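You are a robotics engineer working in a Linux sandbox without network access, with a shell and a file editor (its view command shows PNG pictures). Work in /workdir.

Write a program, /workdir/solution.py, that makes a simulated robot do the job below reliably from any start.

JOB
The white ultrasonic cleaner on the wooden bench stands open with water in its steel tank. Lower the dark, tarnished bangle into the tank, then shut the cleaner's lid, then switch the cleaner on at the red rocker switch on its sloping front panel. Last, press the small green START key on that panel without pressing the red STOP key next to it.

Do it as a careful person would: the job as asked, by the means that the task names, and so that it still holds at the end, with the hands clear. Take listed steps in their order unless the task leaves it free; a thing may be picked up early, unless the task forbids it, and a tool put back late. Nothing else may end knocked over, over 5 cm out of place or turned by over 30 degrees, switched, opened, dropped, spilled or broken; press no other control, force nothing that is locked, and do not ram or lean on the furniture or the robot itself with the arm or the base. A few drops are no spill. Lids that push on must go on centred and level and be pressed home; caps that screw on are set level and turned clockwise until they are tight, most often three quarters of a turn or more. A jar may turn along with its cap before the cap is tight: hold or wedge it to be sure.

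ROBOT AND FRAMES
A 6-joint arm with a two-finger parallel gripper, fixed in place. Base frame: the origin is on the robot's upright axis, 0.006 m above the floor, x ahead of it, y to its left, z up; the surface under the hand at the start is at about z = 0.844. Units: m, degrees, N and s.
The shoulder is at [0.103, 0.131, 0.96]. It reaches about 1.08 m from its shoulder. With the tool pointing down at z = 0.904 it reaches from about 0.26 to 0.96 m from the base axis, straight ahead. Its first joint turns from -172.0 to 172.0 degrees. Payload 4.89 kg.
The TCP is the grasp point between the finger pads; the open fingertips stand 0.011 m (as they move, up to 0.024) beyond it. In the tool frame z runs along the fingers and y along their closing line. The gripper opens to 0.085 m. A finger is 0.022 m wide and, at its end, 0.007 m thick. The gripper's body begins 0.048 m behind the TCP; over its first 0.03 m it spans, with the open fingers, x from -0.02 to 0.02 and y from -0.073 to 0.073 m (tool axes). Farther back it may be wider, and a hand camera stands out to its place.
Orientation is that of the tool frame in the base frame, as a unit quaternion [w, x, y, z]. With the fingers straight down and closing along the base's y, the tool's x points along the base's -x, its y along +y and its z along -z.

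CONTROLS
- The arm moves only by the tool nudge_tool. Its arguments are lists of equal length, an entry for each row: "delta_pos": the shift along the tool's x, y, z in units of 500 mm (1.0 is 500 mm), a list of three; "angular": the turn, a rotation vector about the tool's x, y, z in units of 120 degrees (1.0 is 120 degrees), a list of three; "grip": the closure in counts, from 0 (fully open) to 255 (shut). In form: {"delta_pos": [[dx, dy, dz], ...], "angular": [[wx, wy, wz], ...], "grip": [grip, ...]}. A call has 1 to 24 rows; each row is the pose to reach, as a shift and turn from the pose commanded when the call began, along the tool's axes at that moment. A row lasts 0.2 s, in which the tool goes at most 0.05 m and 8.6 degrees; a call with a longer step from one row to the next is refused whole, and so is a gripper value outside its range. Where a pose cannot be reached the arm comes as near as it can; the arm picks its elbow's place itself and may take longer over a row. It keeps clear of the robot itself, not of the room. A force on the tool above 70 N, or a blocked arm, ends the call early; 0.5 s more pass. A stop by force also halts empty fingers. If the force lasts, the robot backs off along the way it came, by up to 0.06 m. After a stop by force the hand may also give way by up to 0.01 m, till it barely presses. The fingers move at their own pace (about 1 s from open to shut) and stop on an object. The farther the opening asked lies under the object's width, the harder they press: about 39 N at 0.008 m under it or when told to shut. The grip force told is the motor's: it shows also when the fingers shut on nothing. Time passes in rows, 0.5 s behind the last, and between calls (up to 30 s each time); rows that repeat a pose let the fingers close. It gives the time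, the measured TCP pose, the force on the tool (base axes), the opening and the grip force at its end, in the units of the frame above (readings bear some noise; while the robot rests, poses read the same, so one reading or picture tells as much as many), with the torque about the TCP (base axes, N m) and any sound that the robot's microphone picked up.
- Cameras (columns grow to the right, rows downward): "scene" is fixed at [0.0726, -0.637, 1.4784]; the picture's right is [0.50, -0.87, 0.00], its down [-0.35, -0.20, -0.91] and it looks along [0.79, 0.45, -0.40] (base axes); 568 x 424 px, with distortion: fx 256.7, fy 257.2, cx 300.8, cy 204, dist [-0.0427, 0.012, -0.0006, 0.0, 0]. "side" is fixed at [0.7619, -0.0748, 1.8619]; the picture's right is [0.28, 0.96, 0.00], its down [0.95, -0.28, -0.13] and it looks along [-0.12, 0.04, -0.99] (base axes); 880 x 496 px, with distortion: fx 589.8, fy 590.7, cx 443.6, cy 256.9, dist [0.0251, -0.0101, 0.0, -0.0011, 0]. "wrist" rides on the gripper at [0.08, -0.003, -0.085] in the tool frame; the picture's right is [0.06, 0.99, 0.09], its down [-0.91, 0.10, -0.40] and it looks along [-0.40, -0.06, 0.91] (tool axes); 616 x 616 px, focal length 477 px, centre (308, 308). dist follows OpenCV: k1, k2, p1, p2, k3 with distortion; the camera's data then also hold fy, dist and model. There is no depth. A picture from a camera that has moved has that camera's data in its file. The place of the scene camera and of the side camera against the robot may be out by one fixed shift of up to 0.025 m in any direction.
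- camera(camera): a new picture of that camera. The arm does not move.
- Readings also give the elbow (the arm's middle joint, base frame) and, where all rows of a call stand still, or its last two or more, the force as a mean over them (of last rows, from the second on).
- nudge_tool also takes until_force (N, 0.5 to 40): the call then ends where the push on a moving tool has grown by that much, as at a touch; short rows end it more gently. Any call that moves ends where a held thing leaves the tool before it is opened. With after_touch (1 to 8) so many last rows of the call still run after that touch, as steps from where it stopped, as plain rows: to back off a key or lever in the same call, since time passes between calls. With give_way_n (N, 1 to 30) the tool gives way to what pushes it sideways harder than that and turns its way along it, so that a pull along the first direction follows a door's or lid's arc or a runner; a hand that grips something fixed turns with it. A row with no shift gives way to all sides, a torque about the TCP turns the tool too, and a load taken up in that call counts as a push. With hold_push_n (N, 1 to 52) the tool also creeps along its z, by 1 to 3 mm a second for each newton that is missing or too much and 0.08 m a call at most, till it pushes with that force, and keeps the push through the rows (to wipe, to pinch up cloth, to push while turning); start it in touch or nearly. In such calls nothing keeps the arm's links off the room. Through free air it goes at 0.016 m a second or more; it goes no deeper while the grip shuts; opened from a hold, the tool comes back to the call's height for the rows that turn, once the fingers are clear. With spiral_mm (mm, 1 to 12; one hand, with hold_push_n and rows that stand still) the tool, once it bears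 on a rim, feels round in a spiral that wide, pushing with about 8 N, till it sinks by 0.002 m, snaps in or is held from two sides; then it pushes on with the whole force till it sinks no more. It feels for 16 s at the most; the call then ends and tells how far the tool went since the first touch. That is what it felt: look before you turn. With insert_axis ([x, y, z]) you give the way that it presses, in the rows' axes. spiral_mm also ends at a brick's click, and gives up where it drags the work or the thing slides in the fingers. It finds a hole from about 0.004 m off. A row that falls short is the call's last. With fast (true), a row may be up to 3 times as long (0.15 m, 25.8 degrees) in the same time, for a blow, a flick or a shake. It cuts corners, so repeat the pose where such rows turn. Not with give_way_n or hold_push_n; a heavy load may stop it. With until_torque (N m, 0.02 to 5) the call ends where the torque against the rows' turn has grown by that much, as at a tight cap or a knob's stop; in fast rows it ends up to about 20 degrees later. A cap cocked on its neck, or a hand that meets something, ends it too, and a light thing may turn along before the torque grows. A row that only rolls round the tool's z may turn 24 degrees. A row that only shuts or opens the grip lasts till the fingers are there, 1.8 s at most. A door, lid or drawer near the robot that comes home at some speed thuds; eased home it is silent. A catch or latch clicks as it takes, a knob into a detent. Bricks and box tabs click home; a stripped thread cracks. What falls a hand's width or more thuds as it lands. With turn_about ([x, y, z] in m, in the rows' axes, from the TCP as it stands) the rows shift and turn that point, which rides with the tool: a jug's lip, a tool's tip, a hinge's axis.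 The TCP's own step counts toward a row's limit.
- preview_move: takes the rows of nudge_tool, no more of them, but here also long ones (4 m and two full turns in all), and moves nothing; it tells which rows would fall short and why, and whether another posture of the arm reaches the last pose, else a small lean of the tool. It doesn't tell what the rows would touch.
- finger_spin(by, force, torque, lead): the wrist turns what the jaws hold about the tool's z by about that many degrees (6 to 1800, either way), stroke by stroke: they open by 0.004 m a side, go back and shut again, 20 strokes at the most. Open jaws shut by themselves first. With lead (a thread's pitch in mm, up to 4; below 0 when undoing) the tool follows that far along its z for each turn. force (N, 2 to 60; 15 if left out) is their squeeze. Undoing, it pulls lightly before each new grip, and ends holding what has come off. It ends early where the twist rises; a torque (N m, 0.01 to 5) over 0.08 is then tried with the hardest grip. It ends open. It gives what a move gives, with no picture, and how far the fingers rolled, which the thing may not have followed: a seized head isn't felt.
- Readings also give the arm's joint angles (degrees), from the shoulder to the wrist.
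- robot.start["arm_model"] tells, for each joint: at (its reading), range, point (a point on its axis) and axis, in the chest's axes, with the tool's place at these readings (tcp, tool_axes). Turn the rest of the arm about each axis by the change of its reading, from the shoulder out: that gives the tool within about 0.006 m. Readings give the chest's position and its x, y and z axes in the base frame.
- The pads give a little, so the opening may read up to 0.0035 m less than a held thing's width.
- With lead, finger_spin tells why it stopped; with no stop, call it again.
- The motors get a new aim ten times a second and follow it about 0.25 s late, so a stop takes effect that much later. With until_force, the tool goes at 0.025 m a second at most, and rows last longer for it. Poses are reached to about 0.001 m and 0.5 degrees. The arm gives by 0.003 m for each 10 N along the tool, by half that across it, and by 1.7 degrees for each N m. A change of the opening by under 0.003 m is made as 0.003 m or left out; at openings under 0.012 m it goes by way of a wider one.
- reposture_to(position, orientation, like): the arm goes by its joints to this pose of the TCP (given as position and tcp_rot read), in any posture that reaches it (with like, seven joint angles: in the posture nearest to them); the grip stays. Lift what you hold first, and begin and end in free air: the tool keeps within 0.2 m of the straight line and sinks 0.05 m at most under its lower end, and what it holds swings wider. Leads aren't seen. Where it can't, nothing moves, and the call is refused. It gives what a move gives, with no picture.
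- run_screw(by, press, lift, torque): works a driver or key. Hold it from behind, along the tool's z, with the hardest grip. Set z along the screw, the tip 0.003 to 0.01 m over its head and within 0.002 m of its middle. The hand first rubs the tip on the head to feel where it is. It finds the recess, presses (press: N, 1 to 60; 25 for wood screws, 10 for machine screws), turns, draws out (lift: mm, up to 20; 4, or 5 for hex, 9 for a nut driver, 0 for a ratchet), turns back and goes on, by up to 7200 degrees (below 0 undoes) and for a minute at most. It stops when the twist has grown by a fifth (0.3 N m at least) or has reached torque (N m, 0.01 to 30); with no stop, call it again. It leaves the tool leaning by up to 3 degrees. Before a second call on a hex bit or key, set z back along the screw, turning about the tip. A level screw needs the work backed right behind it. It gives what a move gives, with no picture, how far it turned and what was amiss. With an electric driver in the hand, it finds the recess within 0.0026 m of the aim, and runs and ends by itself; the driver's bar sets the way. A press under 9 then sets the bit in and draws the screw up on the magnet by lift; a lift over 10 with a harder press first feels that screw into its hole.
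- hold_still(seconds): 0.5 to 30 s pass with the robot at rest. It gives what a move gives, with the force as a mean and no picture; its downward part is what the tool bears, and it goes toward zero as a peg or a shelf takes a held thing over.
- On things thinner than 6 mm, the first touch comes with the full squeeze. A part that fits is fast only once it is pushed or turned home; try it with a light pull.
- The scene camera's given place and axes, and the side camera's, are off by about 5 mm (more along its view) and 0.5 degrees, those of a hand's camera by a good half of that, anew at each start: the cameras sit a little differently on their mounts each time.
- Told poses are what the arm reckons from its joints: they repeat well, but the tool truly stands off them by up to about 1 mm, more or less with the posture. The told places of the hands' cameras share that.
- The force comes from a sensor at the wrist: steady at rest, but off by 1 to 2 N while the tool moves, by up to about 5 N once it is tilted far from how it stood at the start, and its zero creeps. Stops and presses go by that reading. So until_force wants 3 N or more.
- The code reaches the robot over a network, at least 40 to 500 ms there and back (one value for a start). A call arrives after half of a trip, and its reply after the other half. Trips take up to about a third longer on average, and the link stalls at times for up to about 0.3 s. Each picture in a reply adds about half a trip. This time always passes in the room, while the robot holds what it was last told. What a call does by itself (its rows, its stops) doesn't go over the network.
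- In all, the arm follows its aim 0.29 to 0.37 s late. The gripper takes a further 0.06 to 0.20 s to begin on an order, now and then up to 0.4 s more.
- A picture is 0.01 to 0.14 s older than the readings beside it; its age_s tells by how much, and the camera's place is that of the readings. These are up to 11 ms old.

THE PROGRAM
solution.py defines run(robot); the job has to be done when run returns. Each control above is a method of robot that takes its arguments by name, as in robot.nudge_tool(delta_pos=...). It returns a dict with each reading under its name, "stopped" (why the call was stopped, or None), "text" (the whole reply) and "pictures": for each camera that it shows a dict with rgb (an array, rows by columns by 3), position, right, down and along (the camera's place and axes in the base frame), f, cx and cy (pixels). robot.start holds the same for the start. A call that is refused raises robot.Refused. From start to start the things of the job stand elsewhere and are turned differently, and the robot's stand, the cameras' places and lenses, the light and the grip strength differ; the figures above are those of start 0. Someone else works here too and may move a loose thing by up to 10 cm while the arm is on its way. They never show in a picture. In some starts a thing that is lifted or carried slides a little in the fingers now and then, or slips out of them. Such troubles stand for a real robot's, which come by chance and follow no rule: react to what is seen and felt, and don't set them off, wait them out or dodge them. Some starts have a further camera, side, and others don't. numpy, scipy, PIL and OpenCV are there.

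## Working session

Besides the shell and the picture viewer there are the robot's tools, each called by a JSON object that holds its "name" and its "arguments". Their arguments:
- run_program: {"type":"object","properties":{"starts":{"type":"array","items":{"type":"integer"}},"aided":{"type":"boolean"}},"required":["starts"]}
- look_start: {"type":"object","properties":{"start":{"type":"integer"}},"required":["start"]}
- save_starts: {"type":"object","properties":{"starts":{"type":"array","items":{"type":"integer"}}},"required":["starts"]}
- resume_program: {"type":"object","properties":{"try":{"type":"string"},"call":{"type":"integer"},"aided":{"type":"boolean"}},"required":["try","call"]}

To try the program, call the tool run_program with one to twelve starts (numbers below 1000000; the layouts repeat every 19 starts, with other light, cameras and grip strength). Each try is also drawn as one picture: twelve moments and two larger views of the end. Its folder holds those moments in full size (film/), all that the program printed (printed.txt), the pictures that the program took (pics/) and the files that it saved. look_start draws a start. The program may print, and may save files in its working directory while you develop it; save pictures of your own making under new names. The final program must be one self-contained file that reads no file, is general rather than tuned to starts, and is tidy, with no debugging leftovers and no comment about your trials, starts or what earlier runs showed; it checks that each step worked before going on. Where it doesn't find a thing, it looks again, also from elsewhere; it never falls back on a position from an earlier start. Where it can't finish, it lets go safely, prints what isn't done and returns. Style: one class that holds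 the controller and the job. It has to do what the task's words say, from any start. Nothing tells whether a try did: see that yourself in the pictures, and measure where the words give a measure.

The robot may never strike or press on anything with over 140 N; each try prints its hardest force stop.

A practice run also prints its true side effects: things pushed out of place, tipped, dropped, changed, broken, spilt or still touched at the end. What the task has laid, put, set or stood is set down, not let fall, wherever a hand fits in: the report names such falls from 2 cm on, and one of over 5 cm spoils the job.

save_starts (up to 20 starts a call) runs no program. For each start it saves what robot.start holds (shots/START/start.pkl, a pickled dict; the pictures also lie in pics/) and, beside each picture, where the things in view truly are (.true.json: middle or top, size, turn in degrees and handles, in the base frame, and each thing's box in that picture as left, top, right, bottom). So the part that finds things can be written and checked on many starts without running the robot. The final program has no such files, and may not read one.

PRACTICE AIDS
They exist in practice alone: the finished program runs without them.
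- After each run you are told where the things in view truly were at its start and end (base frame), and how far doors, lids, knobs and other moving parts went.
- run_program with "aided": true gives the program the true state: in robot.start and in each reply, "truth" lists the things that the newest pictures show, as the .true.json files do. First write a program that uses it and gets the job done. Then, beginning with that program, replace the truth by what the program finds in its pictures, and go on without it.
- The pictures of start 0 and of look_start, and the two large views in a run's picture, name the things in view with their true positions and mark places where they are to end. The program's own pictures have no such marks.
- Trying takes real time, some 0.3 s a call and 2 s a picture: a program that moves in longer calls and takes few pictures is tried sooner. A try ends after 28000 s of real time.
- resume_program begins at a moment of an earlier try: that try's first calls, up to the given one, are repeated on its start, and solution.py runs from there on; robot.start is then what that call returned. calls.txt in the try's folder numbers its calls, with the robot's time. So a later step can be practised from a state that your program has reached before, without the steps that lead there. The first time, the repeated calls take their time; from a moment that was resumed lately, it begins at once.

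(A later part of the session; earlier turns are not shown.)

View /workdir/viz/m_side0.jpg

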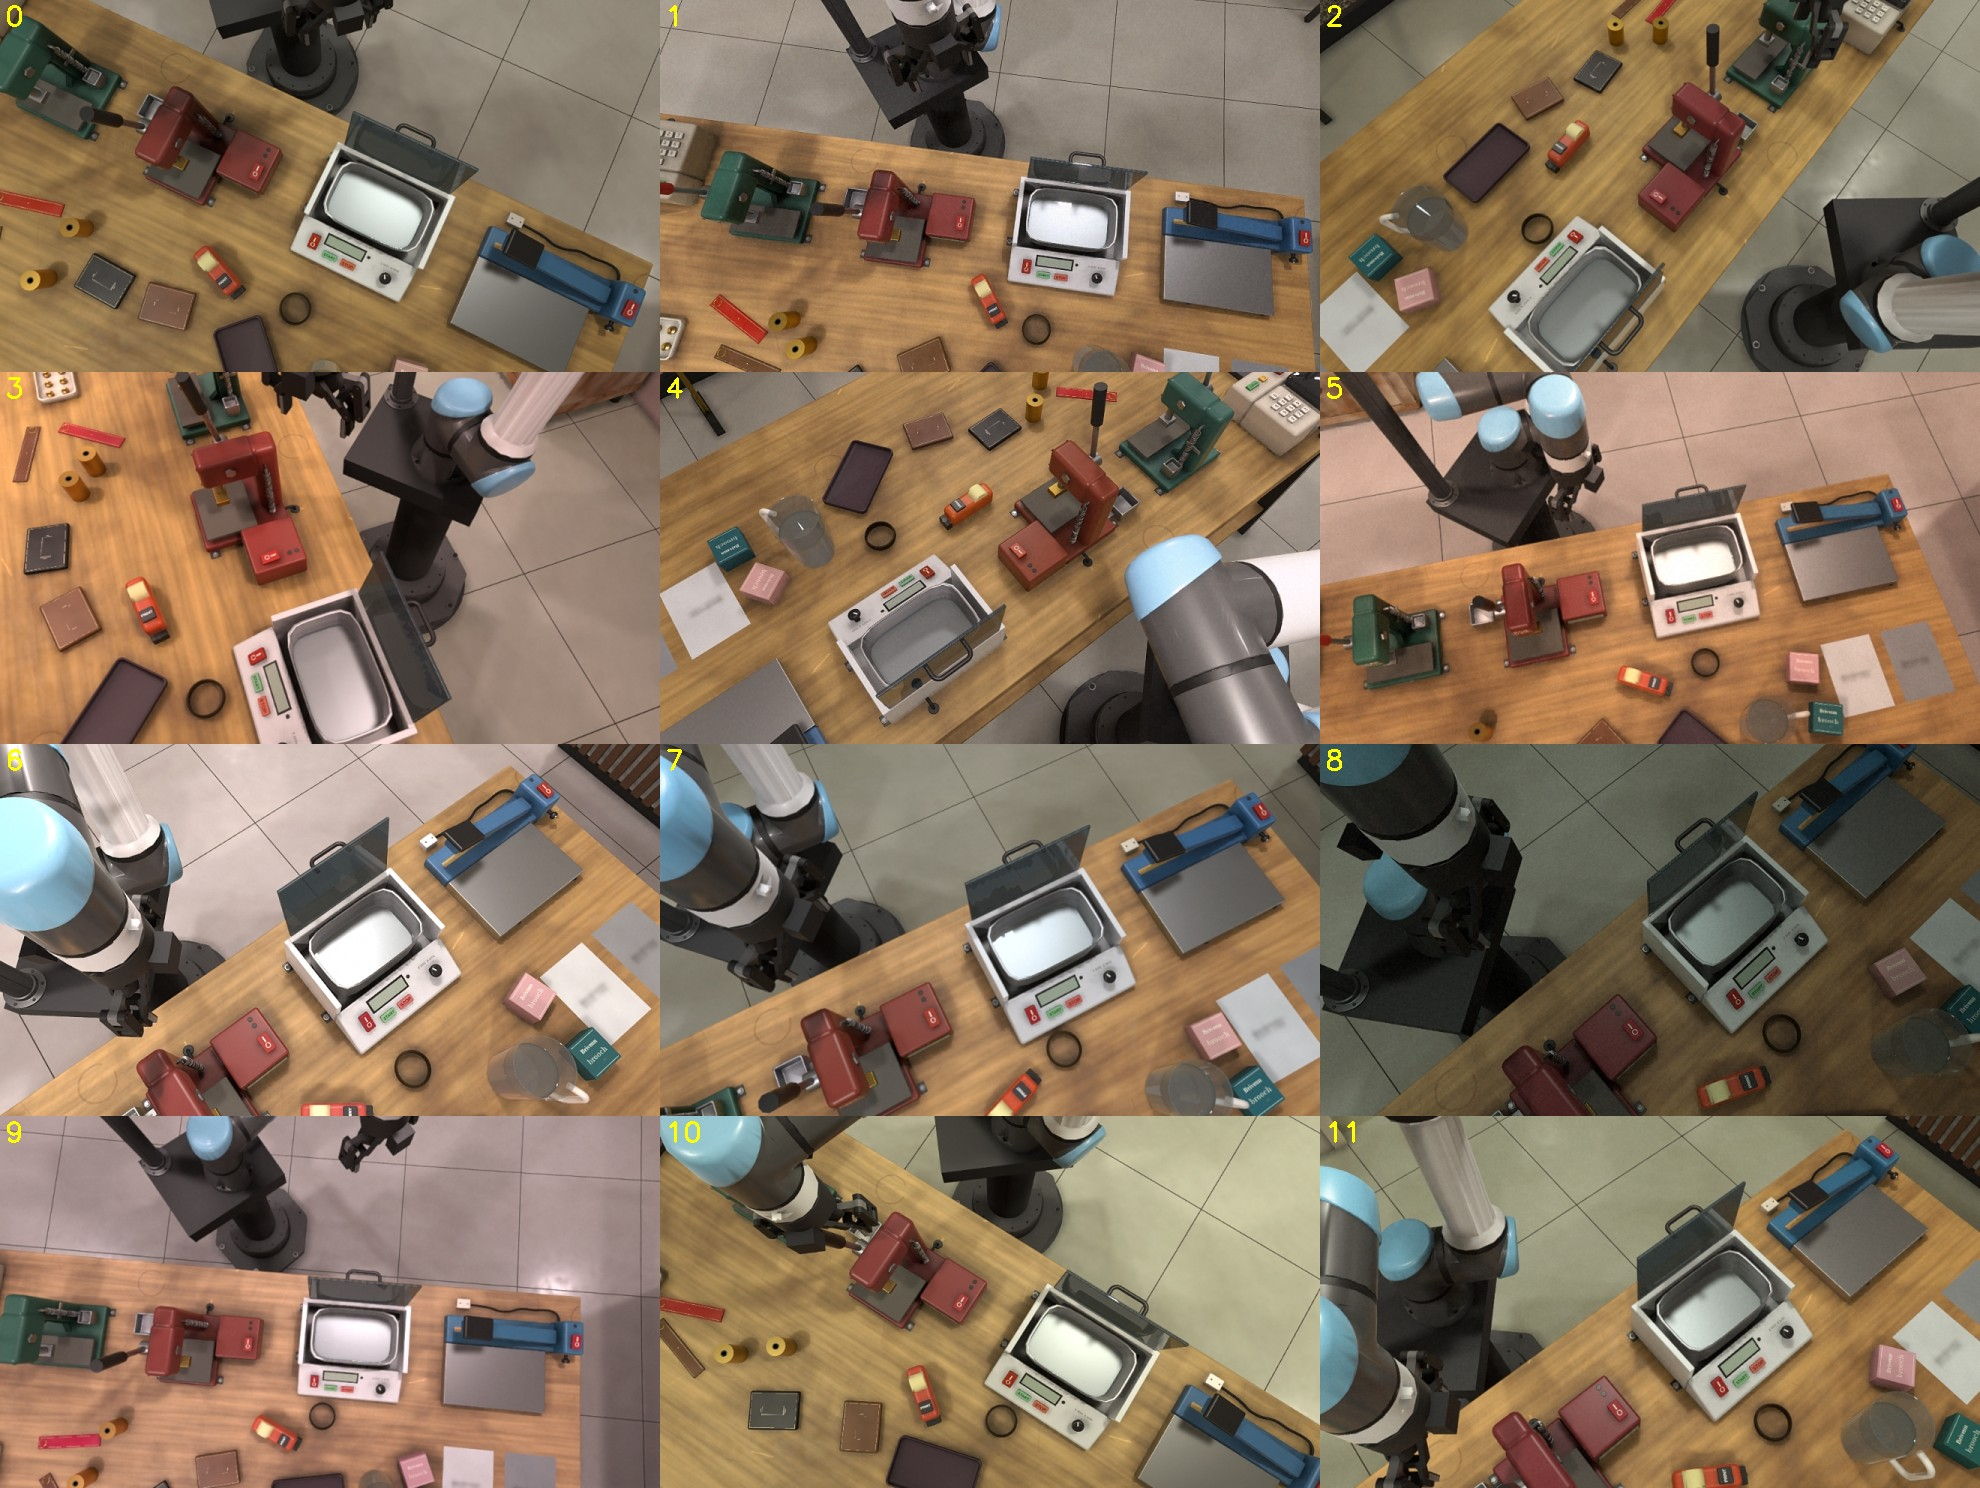

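View /workdir/viz/m_wrist0.jpg

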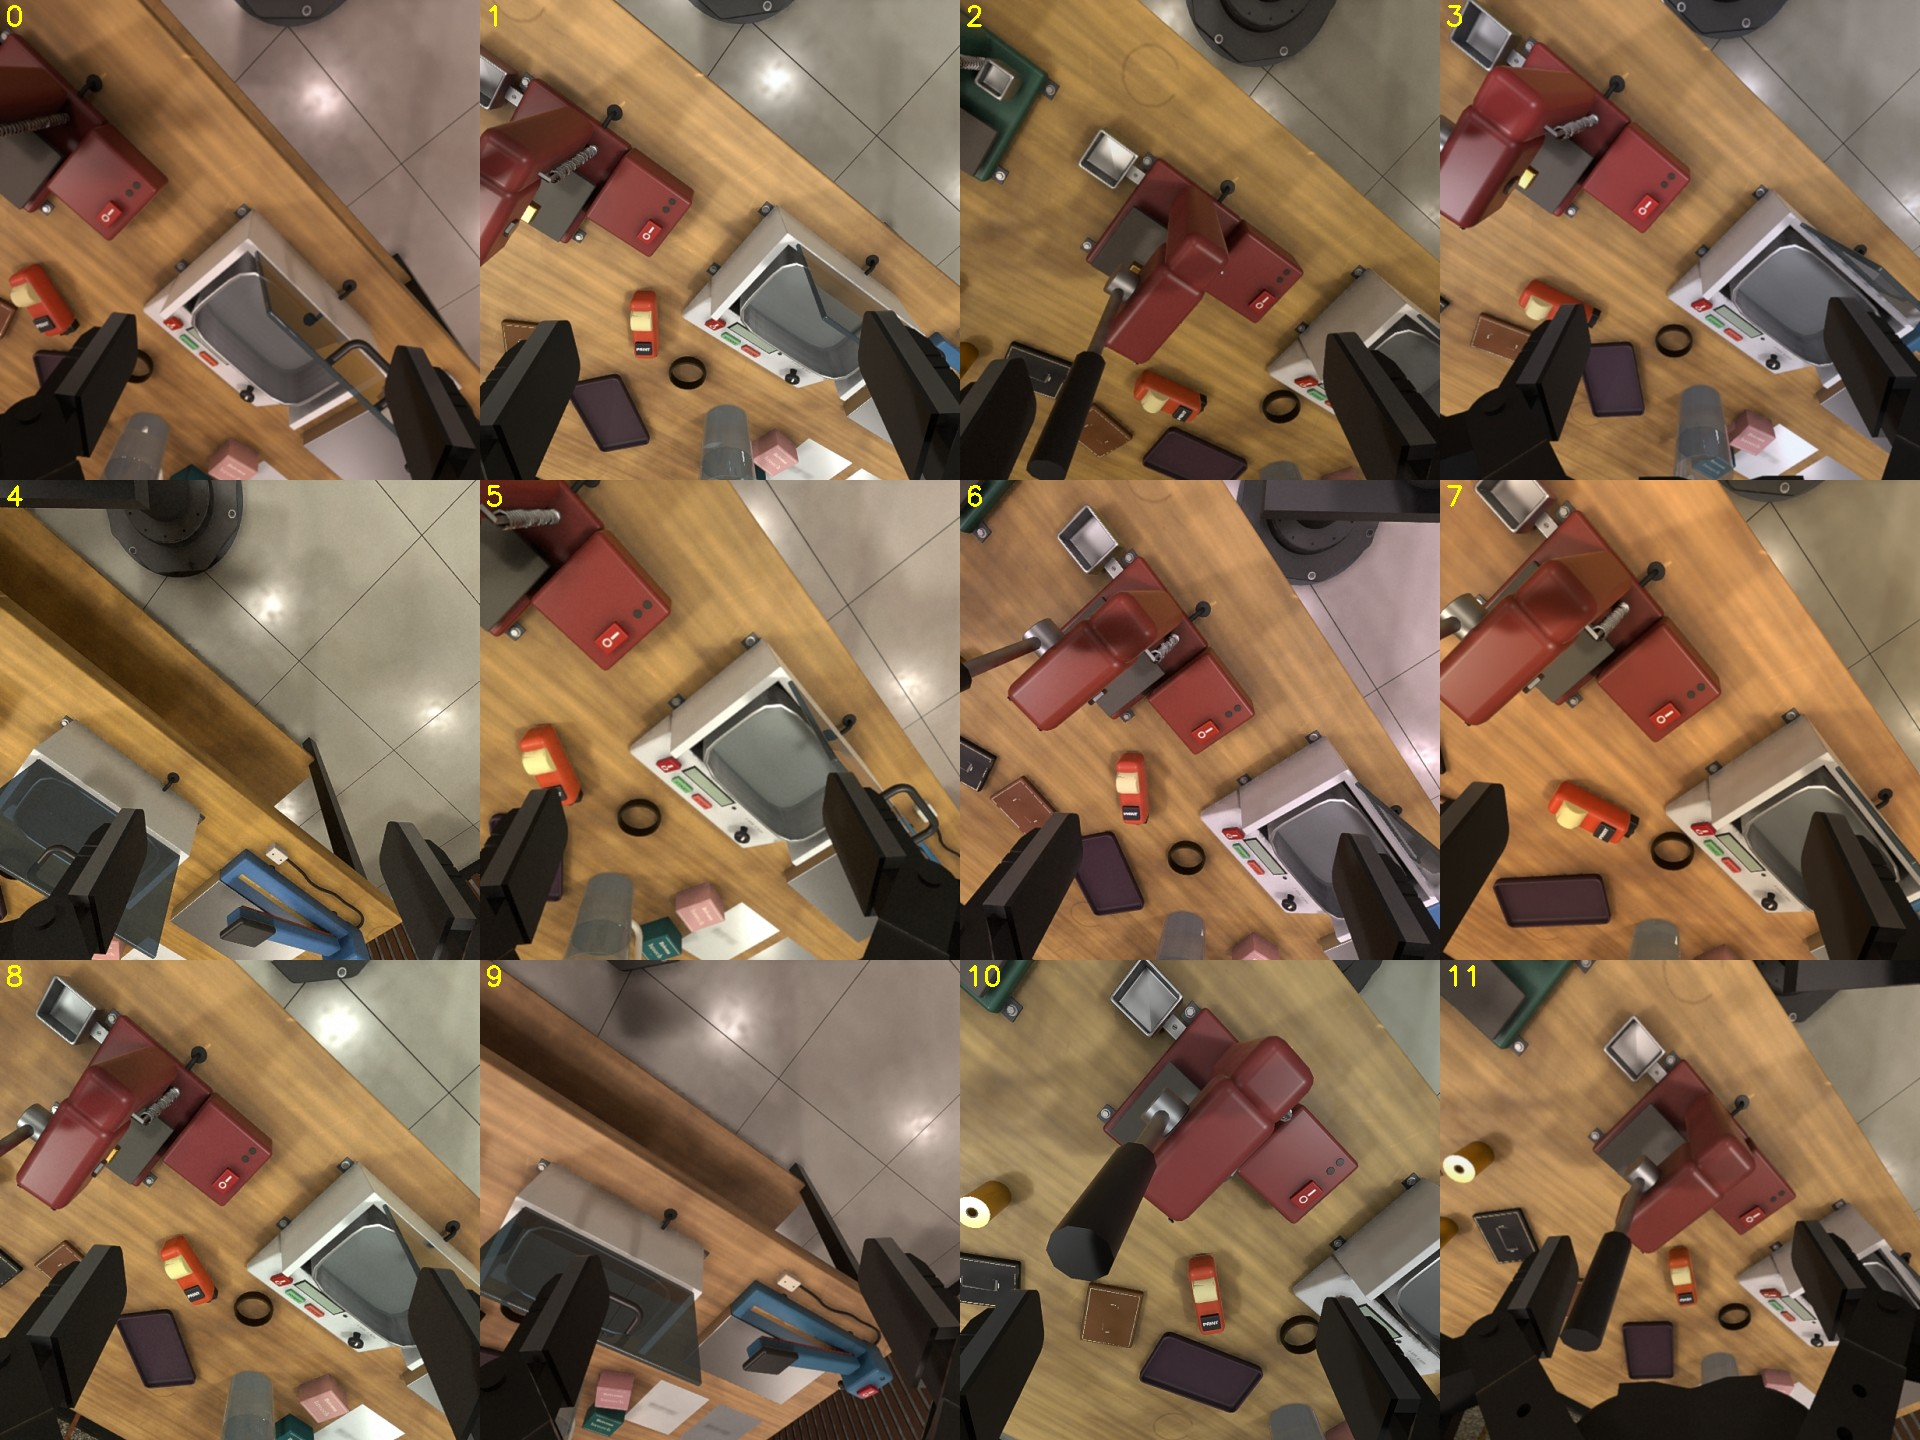

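View /workdir/viz/m_scene0.jpg

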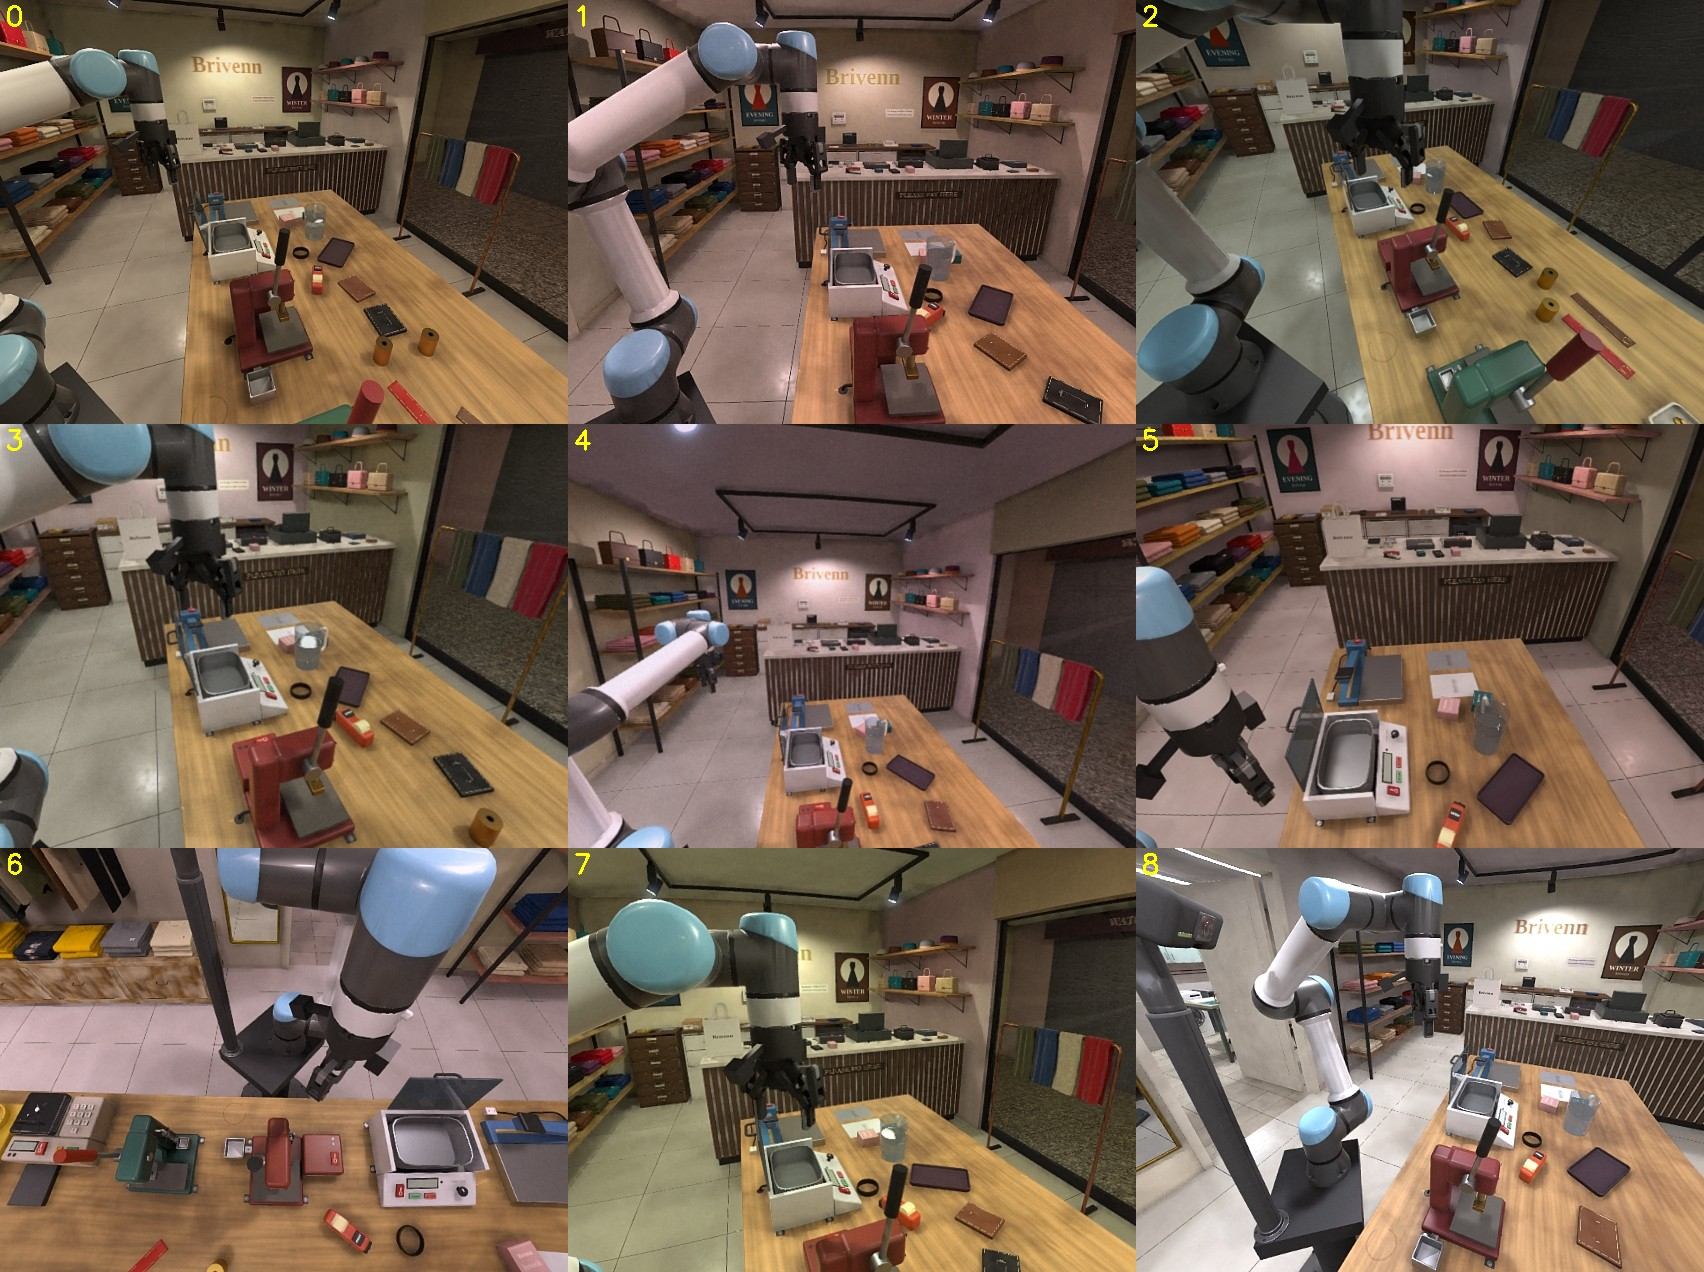

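```bash
cd /workdir; cat > dev/summ2.py <<'E'
import pickle,json,numpy as np
from scipy.spatial.transform import Rotation as Ro
np.set_printoptions(precision=3,suppress=True,linewidth=200)
for s in range(19):
    d=pickle.load(open(f'shots/{s}/start.pkl','rb'))
    q=d['tcp_rot'];R=Ro.from_quat([*q[1:],q[0]]).as_matrix()
    w=d['pictures']['wrist']
    print(s,R.T@(w['position']-d['position']),'along',R.T@w['along'],'right',R.T@w['right'],w['f'],w['rgb'].shape,w.get('dist'),d['joint angles'], d['pictures']['side']['f'],d['pictures']['side']['rgb'].shape,d['pictures']['scene'].get('model'))
E
python3 dev/summ2.py
```

```text
0 [ 0.08  -0.003 -0.085] along [-0.403 -0.061  0.913] right [0.064 0.993 0.095] 477.0 (616, 616, 3) None [-17.9, -10.7, 0.0, 82.0, 71.2, 90.1, -18.0] 589.8 (496, 880, 3) radial
1 [ 0.075  0.003 -0.081] along [-0.423 -0.013  0.906] right [-0.034  0.999 -0.001] 489.3 (616, 616, 3) None [-33.5, -12.7, 0.0, 74.5, 61.8, 90.0, -33.6] 508.7 (496, 880, 3) radial
2 [ 0.078  0.005 -0.081] along [-0.38   0.023  0.925] right [-0.061  0.997 -0.049] 467.4 (616, 616, 3) None [-59.6, -7.8, 0.0, 75.6, 67.9, 90.1, -59.6] 603.6 (496, 880, 3) radial
3 [ 0.079 -0.005 -0.085] along [-0.414 -0.036  0.91 ] right [-0.05   0.999  0.017] 438.3 (616, 616, 3) None [-38.0, -10.1, 0.0, 80.5, 70.5, 89.9, -38.0] 664.6 (496, 880, 3) radial
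4 [ 0.082 -0.004 -0.08 ] along [-0.374 -0.039  0.926] right [0.024 0.998 0.052] 418.4 (616, 616, 3) None [28.2, -9.0, 0.0, 82.3, 73.3, 90.0, 28.2] 677.9 (496, 880, 3) radial
5 [ 0.084 -0.003 -0.086] along [-0.473  0.066  0.879] right [-0.012  0.997 -0.081] 502.4 (616, 616, 3) None [-44.3, -10.0, 0.0, 81.4, 71.3, 90.1, -44.3] 684.7 (496, 880, 3) radial
6 [ 0.08   0.002 -0.082] along [-0.362 -0.05   0.931] right [0.032 0.997 0.066] 432.0 (616, 616, 3) None [-62.8, -13.8, 0.0, 83.9, 70.1, 90.0, -62.8] 638.8 (496, 880, 3) radial
7 [ 0.077  0.004 -0.081] along [-0.419  0.005  0.908] right [0.082 0.996 0.033] 509.5 (616, 616, 3) None [-46.6, -9.5, 0.0, 79.4, 70.0, 90.1, -46.8] 614.2 (496, 880, 3) radial
8 [ 0.075 -0.004 -0.081] along [-0.441 -0.051  0.896] right [0.028 0.997 0.07 ] 503.6 (616, 616, 3) None [-45.1, -18.0, 0.0, 76.4, 58.5, 89.9, -45.2] 671.2 (496, 880, 3) radial
9 [ 0.079 -0.002 -0.082] along [-0.48  -0.008  0.877] right [-0.058  0.998 -0.022] 442.4 (616, 616, 3) None [10.9, -10.2, 0.0, 83.1, 72.9, 90.0, 10.9] 499.7 (496, 880, 3) radial
10 [ 0.078 -0.003 -0.084] along [-0.366  0.053  0.929] right [ 0.057  0.998 -0.035] 467.1 (616, 616, 3) None [-58.3, 2.3, 0.0, 73.6, 75.9, 90.0, -58.4] 588.8 (496, 880, 3) radial
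11 [ 0.078  0.    -0.086] along [-0.493 -0.009  0.87 ] right [-0.057  0.998 -0.022] 417.8 (616, 616, 3) None [-80.8, -6.9, 0.0, 79.9, 73.0, 90.0, -80.8] 698.5 (496, 880, 3) radial
12 [ 0.082 -0.003 -0.083] along [-0.358  0.035  0.933] right [ 0.062  0.998 -0.014] 514.8 (616, 616, 3) None [22.6, -17.1, 0.0, 77.7, 60.6, 89.9, 22.5] 677.9 (496, 880, 3) radial
13 [ 0.08  -0.001 -0.081] along [-0.487 -0.038  0.873] right [0.057 0.996 0.075] 447.9 (616, 616, 3) None [-49.0, -2.1, 0.0, 77.0, 74.9, 90.0, -48.8] 675.6 (496, 880, 3) radial
14 [ 0.082  0.003 -0.083] along [-0.423  0.041  0.905] right [-0.03   0.998 -0.06 ] 424.6 (616, 616, 3) None [-30.6, -19.7, 0.0, 81.0, 61.3, 90.3, -30.6] 671.9 (496, 880, 3) radial
15 [ 0.082  0.004 -0.082] along [-0.411  0.024  0.911] right [0.067 0.998 0.003] 485.4 (616, 616, 3) None [-59.3, -17.6, 0.0, 77.5, 59.8, 90.1, -59.2] 487.5 (496, 880, 3) radial
16 [ 0.077 -0.004 -0.08 ] along [-0.361  0.048  0.931] right [-0.061  0.995 -0.075] 428.4 (616, 616, 3) None [-75.2, -4.9, 0.0, 69.6, 64.7, 90.0, -75.2] 545.7 (496, 880, 3) radial
17 [ 0.085  0.002 -0.085] along [-0.427 -0.022  0.904] right [-0.033  0.999  0.008] 494.2 (616, 616, 3) None [-32.8, -20.4, 0.0, 82.9, 62.7, 89.9, -32.7] 528.6 (496, 880, 3) radial
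18 [ 0.086 -0.    -0.086] along [-0.49   0.057  0.87 ] right [ 0.019  0.998 -0.054] 508.6 (616, 616, 3) None [-70.7, -7.3, 0.0, 77.6, 70.4, 90.1, -70.8] 664.6 (496, 880, 3) radial
```

```bash
cd /workdir; cat > dev/base.py <<'E'
import numpy as np, cv2, pickle
from scipy.spatial.transform import Rotation as Ro
np.set_printoptions(precision=4,suppress=True,linewidth=200)
def down(yaw,tilt=0.0):
    c,s=np.cos(yaw),np.sin(yaw)
    R=np.array([[c,s,0],[s,-c,0],[0,0,-1.0]]).T
    return R@Ro.from_rotvec([0,np.radians(tilt),0]).as_matrix()
class B:
    def __init__(s,robot):
        s.r=robot;s.st=robot.start;s.grip=0;s.T={}
        s.upd(robot.start)
    def upd(s,rep):
        s.st=rep
        if 'position' in rep:
            s.p=np.array(rep['position']);q=rep['tcp_rot'];s.R=Ro.from_quat([*q[1:],q[0]]).as_matrix()
        t=rep.get('truth')
        if t:
            for x in (t['things'] if isinstance(t,dict) else t): s.T[x['name']]=x
        return rep
    def frame(s):
        lid=s.T['ultrasonic cleaner lid']
        a=-np.array(lid['axis']);a/=np.linalg.norm(a)
        s.C=np.array([[a[1],-a[0],0],a,[0,0,1]]).T
        s.o=np.array(s.T['cleaner tank']['top']);s.yaw=np.arctan2(-a[0],a[1])
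    def W(s,*p): return s.o+s.C@np.array(p)
    def L(s,p): return s.C.T@(np.array(p)-s.o)
    def path(s,poses,step=0.04,turn=8.0,show=False,**kw):
        rows=[];p,R=s.p,s.R
        for p1,R1 in poses:
            rv=Ro.from_matrix(R.T@R1).as_rotvec()
            n=int(max(1,np.ceil(np.linalg.norm(p1-p)/step),np.ceil(np.degrees(np.linalg.norm(rv))/turn)))
            rows+=[(p+(p1-p)*k/n,R@Ro.from_rotvec(rv*k/n).as_matrix()) for k in range(1,n+1)]
            p,R=p1,R1
        for i in range(0,len(rows),20):
            ch=rows[i:i+20]
            rep=s.upd(s.r.nudge_tool(delta_pos=[(s.R.T@(a-s.p)/0.5).tolist() for a,b in ch],angular=[(Ro.from_matrix(s.R.T@b).as_rotvec(degrees=True)/120).tolist() for a,b in ch],grip=[s.grip]*len(ch),**kw))
            if rep['stopped']: break
        print('t=%.1f'%rep['clock'],'loc',s.L(s.p),'err',s.p-p,'%.2f'%np.degrees(Ro.from_matrix(s.R.T@R).magnitude()),'F',s.C.T@rep['wrist_force'],'w',rep['grip_width'],rep['joint angles'],rep['stopped'],list(rep.get('pictures',{})))
        if show: print(rep['text'],[k for k in rep])
        return rep
    def go(s,p,R=None,**kw): return s.path([(np.array(p),s.R if R is None else R)],**kw)
    def setgrip(s,g):
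        s.grip=g
        rep=s.upd(s.r.nudge_tool(delta_pos=[[0,0,0]],angular=[[0,0,0]],grip=[g]))
        print('grip',g,rep['grip_width'],rep['grasp_force'],s.L(s.p),s.C.T@rep['wrist_force'],rep['stopped']);return rep
    def cam(s,c='wrist'):
        return s.upd(s.r.camera(camera=c))
E
cat dev/base.py - > solution.py <<'E'
def run(robot):
    b=B(robot);b.frame()
    b.go([b.p[0],b.p[1],1.32],show=True)
    b.go([0.58,-0.05,1.32])
    r=b.cam();print(r['text'],list(r))
    b.go([0.66,-0.05,1.30],down(np.radians(-100)));b.cam()
    R=down(b.yaw)
    b.go(b.W(0.14,-0.03,0.28),R);b.cam();b.cam('scene')
    b.go(b.W(0.14,-0.03,0.16),R);b.cam()
    b.go(b.W(0.16,-0.05,0.08),R);b.cam()
    bg=np.array(b.T['bangle']['centre'])
    b.go(bg+[0,0,0.1],R);b.cam()
    b.go(bg+[0,0,0.012],R,until_force=6,show=True);b.cam()
    b.setgrip(255);b.cam()
    b.go(bg+[0,0,0.15],R);b.cam()
    b.go(b.W(0.0,0,0.125),R);b.cam();b.cam('scene');b.cam('side')
    b.go(b.W(0.0,0,0.0),R,until_force=5,show=True);b.cam();b.cam('scene');b.cam('side')
    b.setgrip(0);b.cam()
    b.go(b.W(0.0,0,0.125),R);b.cam()
    b.go(b.W(0.03,0,0.28),R);b.cam()
E
```

```text
(no output)
```

{"name": "run_program", "arguments": {"starts": [5], "aided": true}}

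```text
start 5: the program ran to its end; ended at 45 s after 34 calls; force stops 0; side effects: none; picture: runs/002_start5/film.png
truly, at the start (base frame, m): bangle middle [0.797, -0.279, 0.856], turned 77.0 degrees; cleaner tank top [0.664, -0.067, 0.881], turned 39.0 degrees; ultrasonic cleaner lid middle [0.611, -0.002, 1.042], turned to 89.2 degrees (shut 0.0, open 100.0); ultrasonic cleaner power switch middle [0.671, -0.221, 0.891], turned to -7.0 degrees (shut -7.0, open 7.0); ultrasonic cleaner start key middle [0.714, -0.204, 0.882], slid to -0.0 (shut 0.0, open 0.003); ultrasonic cleaner stop key middle [0.748, -0.176, 0.882], slid to -0.0 (shut 0.0, open 0.003); foil press lever middle [0.352, -0.428, 1.129], turned to -0.0 degrees (shut 0.0, open 70.0); foil press power switch middle [0.481, -0.27, 0.911], turned to -7.0 degrees (shut -7.0, open 7.0); foil press ram middle [0.392, -0.414, 0.974], slid to -0.0 (shut 0.0, open 0.042); foil press bed middle [0.392, -0.414, 0.882], slid to -0.0 (shut 0.0, open 0.007)
truly, at the end (base frame, m): bangle middle [0.671, -0.07, 0.89], turned 73.0 degrees; cleaner tank top [0.664, -0.067, 0.881], turned 39.0 degrees; ultrasonic cleaner lid middle [0.611, -0.002, 1.042], turned to 89.7 degrees (shut 0.0, open 100.0); ultrasonic cleaner power switch middle [0.671, -0.221, 0.891], turned to -7.0 degrees (shut -7.0, open 7.0); ultrasonic cleaner start key middle [0.714, -0.204, 0.882], slid to -0.0 (shut 0.0, open 0.003); ultrasonic cleaner stop key middle [0.748, -0.176, 0.882], slid to -0.0 (shut 0.0, open 0.003); ultrasonic cleaner timer dial middle [0.806, -0.115, 0.9], turned to 0.0 degrees (shut 0.0, open 60.0); foil press power switch middle [0.481, -0.27, 0.911], turned to -7.0 degrees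 (shut -7.0, open 7.0); pricing gun print key middle [0.708, -0.384, 0.894], slid to -0.0 (shut 0.0, open 0.003); pricing gun middle [0.685, -0.388, 0.869], turned 100.0 degrees; bag sealer arm middle [0.925, 0.203, 0.936], turned to -0.0 degrees (shut 0.0, open 16.0)
truly, parts that move: ultrasonic cleaner lid turns from 0 (shut) to 100 (open) degrees: 89.2 at the start, 89.2 to 89.7 on the way, 89.7 at the end; ultrasonic cleaner power switch turns from -7 (shut) to 7 (open) degrees: -7 at the start, -7 to -7 on the way, -7 at the end; ultrasonic cleaner start key slides from 0 (shut) to 3 (open) mm: -0 at the start, -0 to -0 on the way, -0 at the end; ultrasonic cleaner stop key slides from 0 (shut) to 3 (open) mm: -0 at the start, -0 to -0 on the way, -0 at the end; foil press lever turns from 0 (shut) to 70 (open) degrees: -0 at the start, -0 to -0 on the way, -0 at the end; foil press power switch turns from -7 (shut) to 7 (open) degrees: -7 at the start, -7 to -7 on the way, -7 at the end; foil press ram slides from 0 (shut) to 42 (open) mm: -0 at the start, -0 to -0 on the way, -0 at the end; foil press bed slides from 0 (shut) to 7 (open) mm: -0 at the start, -0 to -0 on the way, -0 at the end
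bow: [0.3311, -0.1519, 1.25]
joints allow a turn about the tool's z of: [330.0, -10.0]
chest position: [0.0001, -0.0, 0.96]
chest axes: [[1.0, 0.0, 0.0], [0.0, 1.0, 0.0], [0.0, 0.0, 1.0]] ['stopped', 'text', 'clock', 'position', 'tcp_rot', 'wrist_force', 'torque', 'grip_width', 'grasp_force', 'joint angles', 'elbow', "joints allow a turn about the tool's z of", 'chest position', 'chest axes', 'truth', 'pictures']
grip 255 0.0693 32.0 [ 0.2485 -0.0317 -0.0125] [-0.4714 -0.2603  0.5   ] None
t=26.5 loc [ 0.2471 -0.0316  0.125 ] err [-0.001   0.0007  0.    ] 0.22 F [-0.3588  0.0352 -0.8   ] w 0.0693 [-30.5, 41.9, 0.0, 52.3, 94.4, 90.0, -159.9] None []
t=29.5 loc [0.0003 0.0001 0.1243] err [ 0.0003 -0.0002 -0.0007] 0.27 F [-0.0633 -0.0774 -0.2   ] w 0.0693 [-19.1, 16.3, 0.0, 91.6, 108.1, 90.0, -148.4] None []
t=36.9 loc [0.0017 0.0026 0.0447] err [0.0031 0.0003 0.0447] 1.27 F [-0.0633 -0.0774 -0.4   ] w 0.0689 [-18.9, 20.5, 0.0, 98.9, 120.6, 90.0, -148.2] stopped in row 4: the arm was blocked (forearm on something outside); the commanded pose is now the measured one []
clock: 36.9
position: [0.6671, -0.0667, 0.9257]
tcp_rot: [-0.001, 0.904, -0.428, 0.011]
wrist_force: [-0.1, 0.0, -0.4]
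torque: [0.01, -0.01, -0.02]
grip_width: 0.0689
grasp_force: 29.3
joint angles: [-18.9, 20.5, 0.0, 98.9, 120.6, 90.0, -148.2]
elbow: [0.203, -0.0419, 1.3581]
joints allow a turn about the tool's z of: [320.0, -20.0]
the forearm leant on something, up to 78 N
chest position: [0.0002, -0.0, 0.96]
chest axes: [[1.0, 0.0, -0.0001], [0.0, 1.0, 0.0], [0.0001, 0.0, 1.0]]
hardest press of base, trunk or arm so far: 76 N
stops so far: 1
stopped in row 4: the arm was blocked (forearm on something outside); the commanded pose is now the measured one ['stopped', 'text', 'clock', 'position', 'tcp_rot', 'wrist_force', 'torque', 'grip_width', 'grasp_force', 'joint angles', 'elbow', "joints allow a turn about the tool's z of", 'the forearm leant on something, up to 78 N', 'chest position', 'chest axes', 'hardest press of base, trunk or arm so far', 'stops so far', 'stopped in row 4', 'truth', 'pictures']
grip 0 0.0851 0.0 [0.0018 0.0027 0.0446] [-0.3448 -0.1055 -0.5   ] None
t=41.9 loc [-0.001   0.      0.1251] err [-0.0006  0.0008  0.0001] 0.17 F [ 0.0774 -0.0633 -0.3   ] w 0.0851 [-18.9, 16.2, 0.0, 91.7, 108.0, 90.2, -148.3] None []
t=44.1 loc [ 0.0311 -0.0004  0.2801] err [ 0.0004 -0.0011  0.0001] 0.26 F [-0.0281  0.2814 -0.1   ] w 0.0851 [-20.7, 17.2, 0.0, 67.3, 84.3, 89.9, -150.0] None []
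```

```bash
cd /workdir; ls runs runs/002_start5 runs/002_start5/pics | grep -v json; grep -E '^(t=|grip )' runs/002_start5/printed.txt | head -9; cat > dev/mont.py <<'E'
import sys,cv2,numpy as np,os
out,n,h=sys.argv[1],int(sys.argv[2]),int(sys.argv[3]);ims=[]
for f in sys.argv[4:]:
    im=cv2.imread(f);im=cv2.resize(im,(int(im.shape[1]*h/im.shape[0]),h),interpolation=cv2.INTER_AREA if h<im.shape[0] else cv2.INTER_CUBIC)
    cv2.putText(im,f.split('/')[1]+' '+os.path.basename(f)[:-4],(4,16),0,0.5,(0,255,255),1);ims.append(im)
rows=[np.hstack(ims[i:i+n]) for i in range(0,len(ims),n)];w=max(r.shape[1] for r in rows)
cv2.imwrite(out,np.vstack([np.pad(r,((0,0),(0,w-r.shape[1]),(0,0))) for r in rows]),[1,90])
E
python3 dev/mont.py viz/a.jpg 4 480 $(ls runs/002_start5/pics/*wrist.png | tail -n +2 | head -12); python3 dev/mont.py viz/b.jpg 2 640 $(ls runs/002_start5/pics/*scene.png | tail -1) $(ls runs/002_start5/pics/*side.png | tail -1)
```

```text
runs:
002_start5

runs/002_start5:
calls.txt
film
film.png
pics
printed.txt
solution.py

runs/002_start5/pics:
000_scene.png
000_side.png
000_wrist.png
003_wrist.png
006_wrist.png
008_wrist.png
009_scene.png
011_wrist.png
013_wrist.png
016_wrist.png
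018_wrist.png
021_wrist.png
023_wrist.png
026_wrist.png
027_scene.png
028_side.png
031_wrist.png
032_scene.png
033_side.png
035_wrist.png
037_wrist.png
040_wrist.png
t=1.2 loc [-0.0548 -0.2481  0.439 ] err [-0.0004  0.0001  0.    ] 0.00 F [-0.1266 -0.1548 -0.7   ] w 0.0851 [-44.3, -6.9, 0.0, 69.5, 62.6, 90.1, -44.2] None []
t=3.2 loc [-0.0664 -0.054   0.4393] err [0.0001 0.0002 0.0003] 0.26 F [-0.0844 -0.5769 -0.3   ] w 0.0851 [-20.2, 7.9, 0.0, 54.5, 62.3, 90.2, -20.2] None []
t=6.9 loc [-0.0153  0.0075  0.4191] err [ 0.0001 -0.0004  0.0001] 0.29 F [-0.3448 -0.1055 -0.2   ] w 0.0851 [-17.7, 19.3, 0.0, 43.1, 62.2, 89.8, -97.9] None []
t=9.7 loc [ 0.1404 -0.0301  0.2801] err [ 0.0002 -0.0003  0.0001] 0.39 F [-0.3448 -0.1055  0.1   ] w 0.0851 [-27.3, 27.7, 0.0, 52.5, 80.3, 90.0, -156.3] None []
t=12.3 loc [ 0.1394 -0.0286  0.1603] err [0.0007 0.0014 0.0003] 0.23 F [-0.2322  0.19    0.2   ] w 0.0851 [-27.1, 27.4, 0.0, 70.6, 98.1, 90.0, -156.5] None []
t=14.4 loc [ 0.1598 -0.051   0.0793] err [-0.0009 -0.0005 -0.0007] 0.12 F [-0.3588  0.0352 -0.2   ] w 0.0851 [-29.5, 30.7, 0.0, 77.5, 108.1, 89.9, -158.9] None []
t=16.4 loc [ 0.2487 -0.0299  0.0748] err [ 0.0013  0.0006 -0.0002] 0.17 F [-0.3237  0.394  -0.4   ] w 0.0851 [-30.5, 43.5, 0.0, 56.8, 100.1, 90.0, -159.8] None []
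t=21.4 loc [ 0.2485 -0.0317 -0.013 ] err [-0.0002 -0.0004  0.    ] 0.12 F [-0.2181  0.0493  0.5   ] w 0.0851 [-30.6, 46.9, 0.0, 64.0, 110.9, 90.0, -159.9] None []
grip 255 0.0693 32.0 [ 0.2485 -0.0317 -0.0125] [-0.4714 -0.2603  0.5   ] None
```

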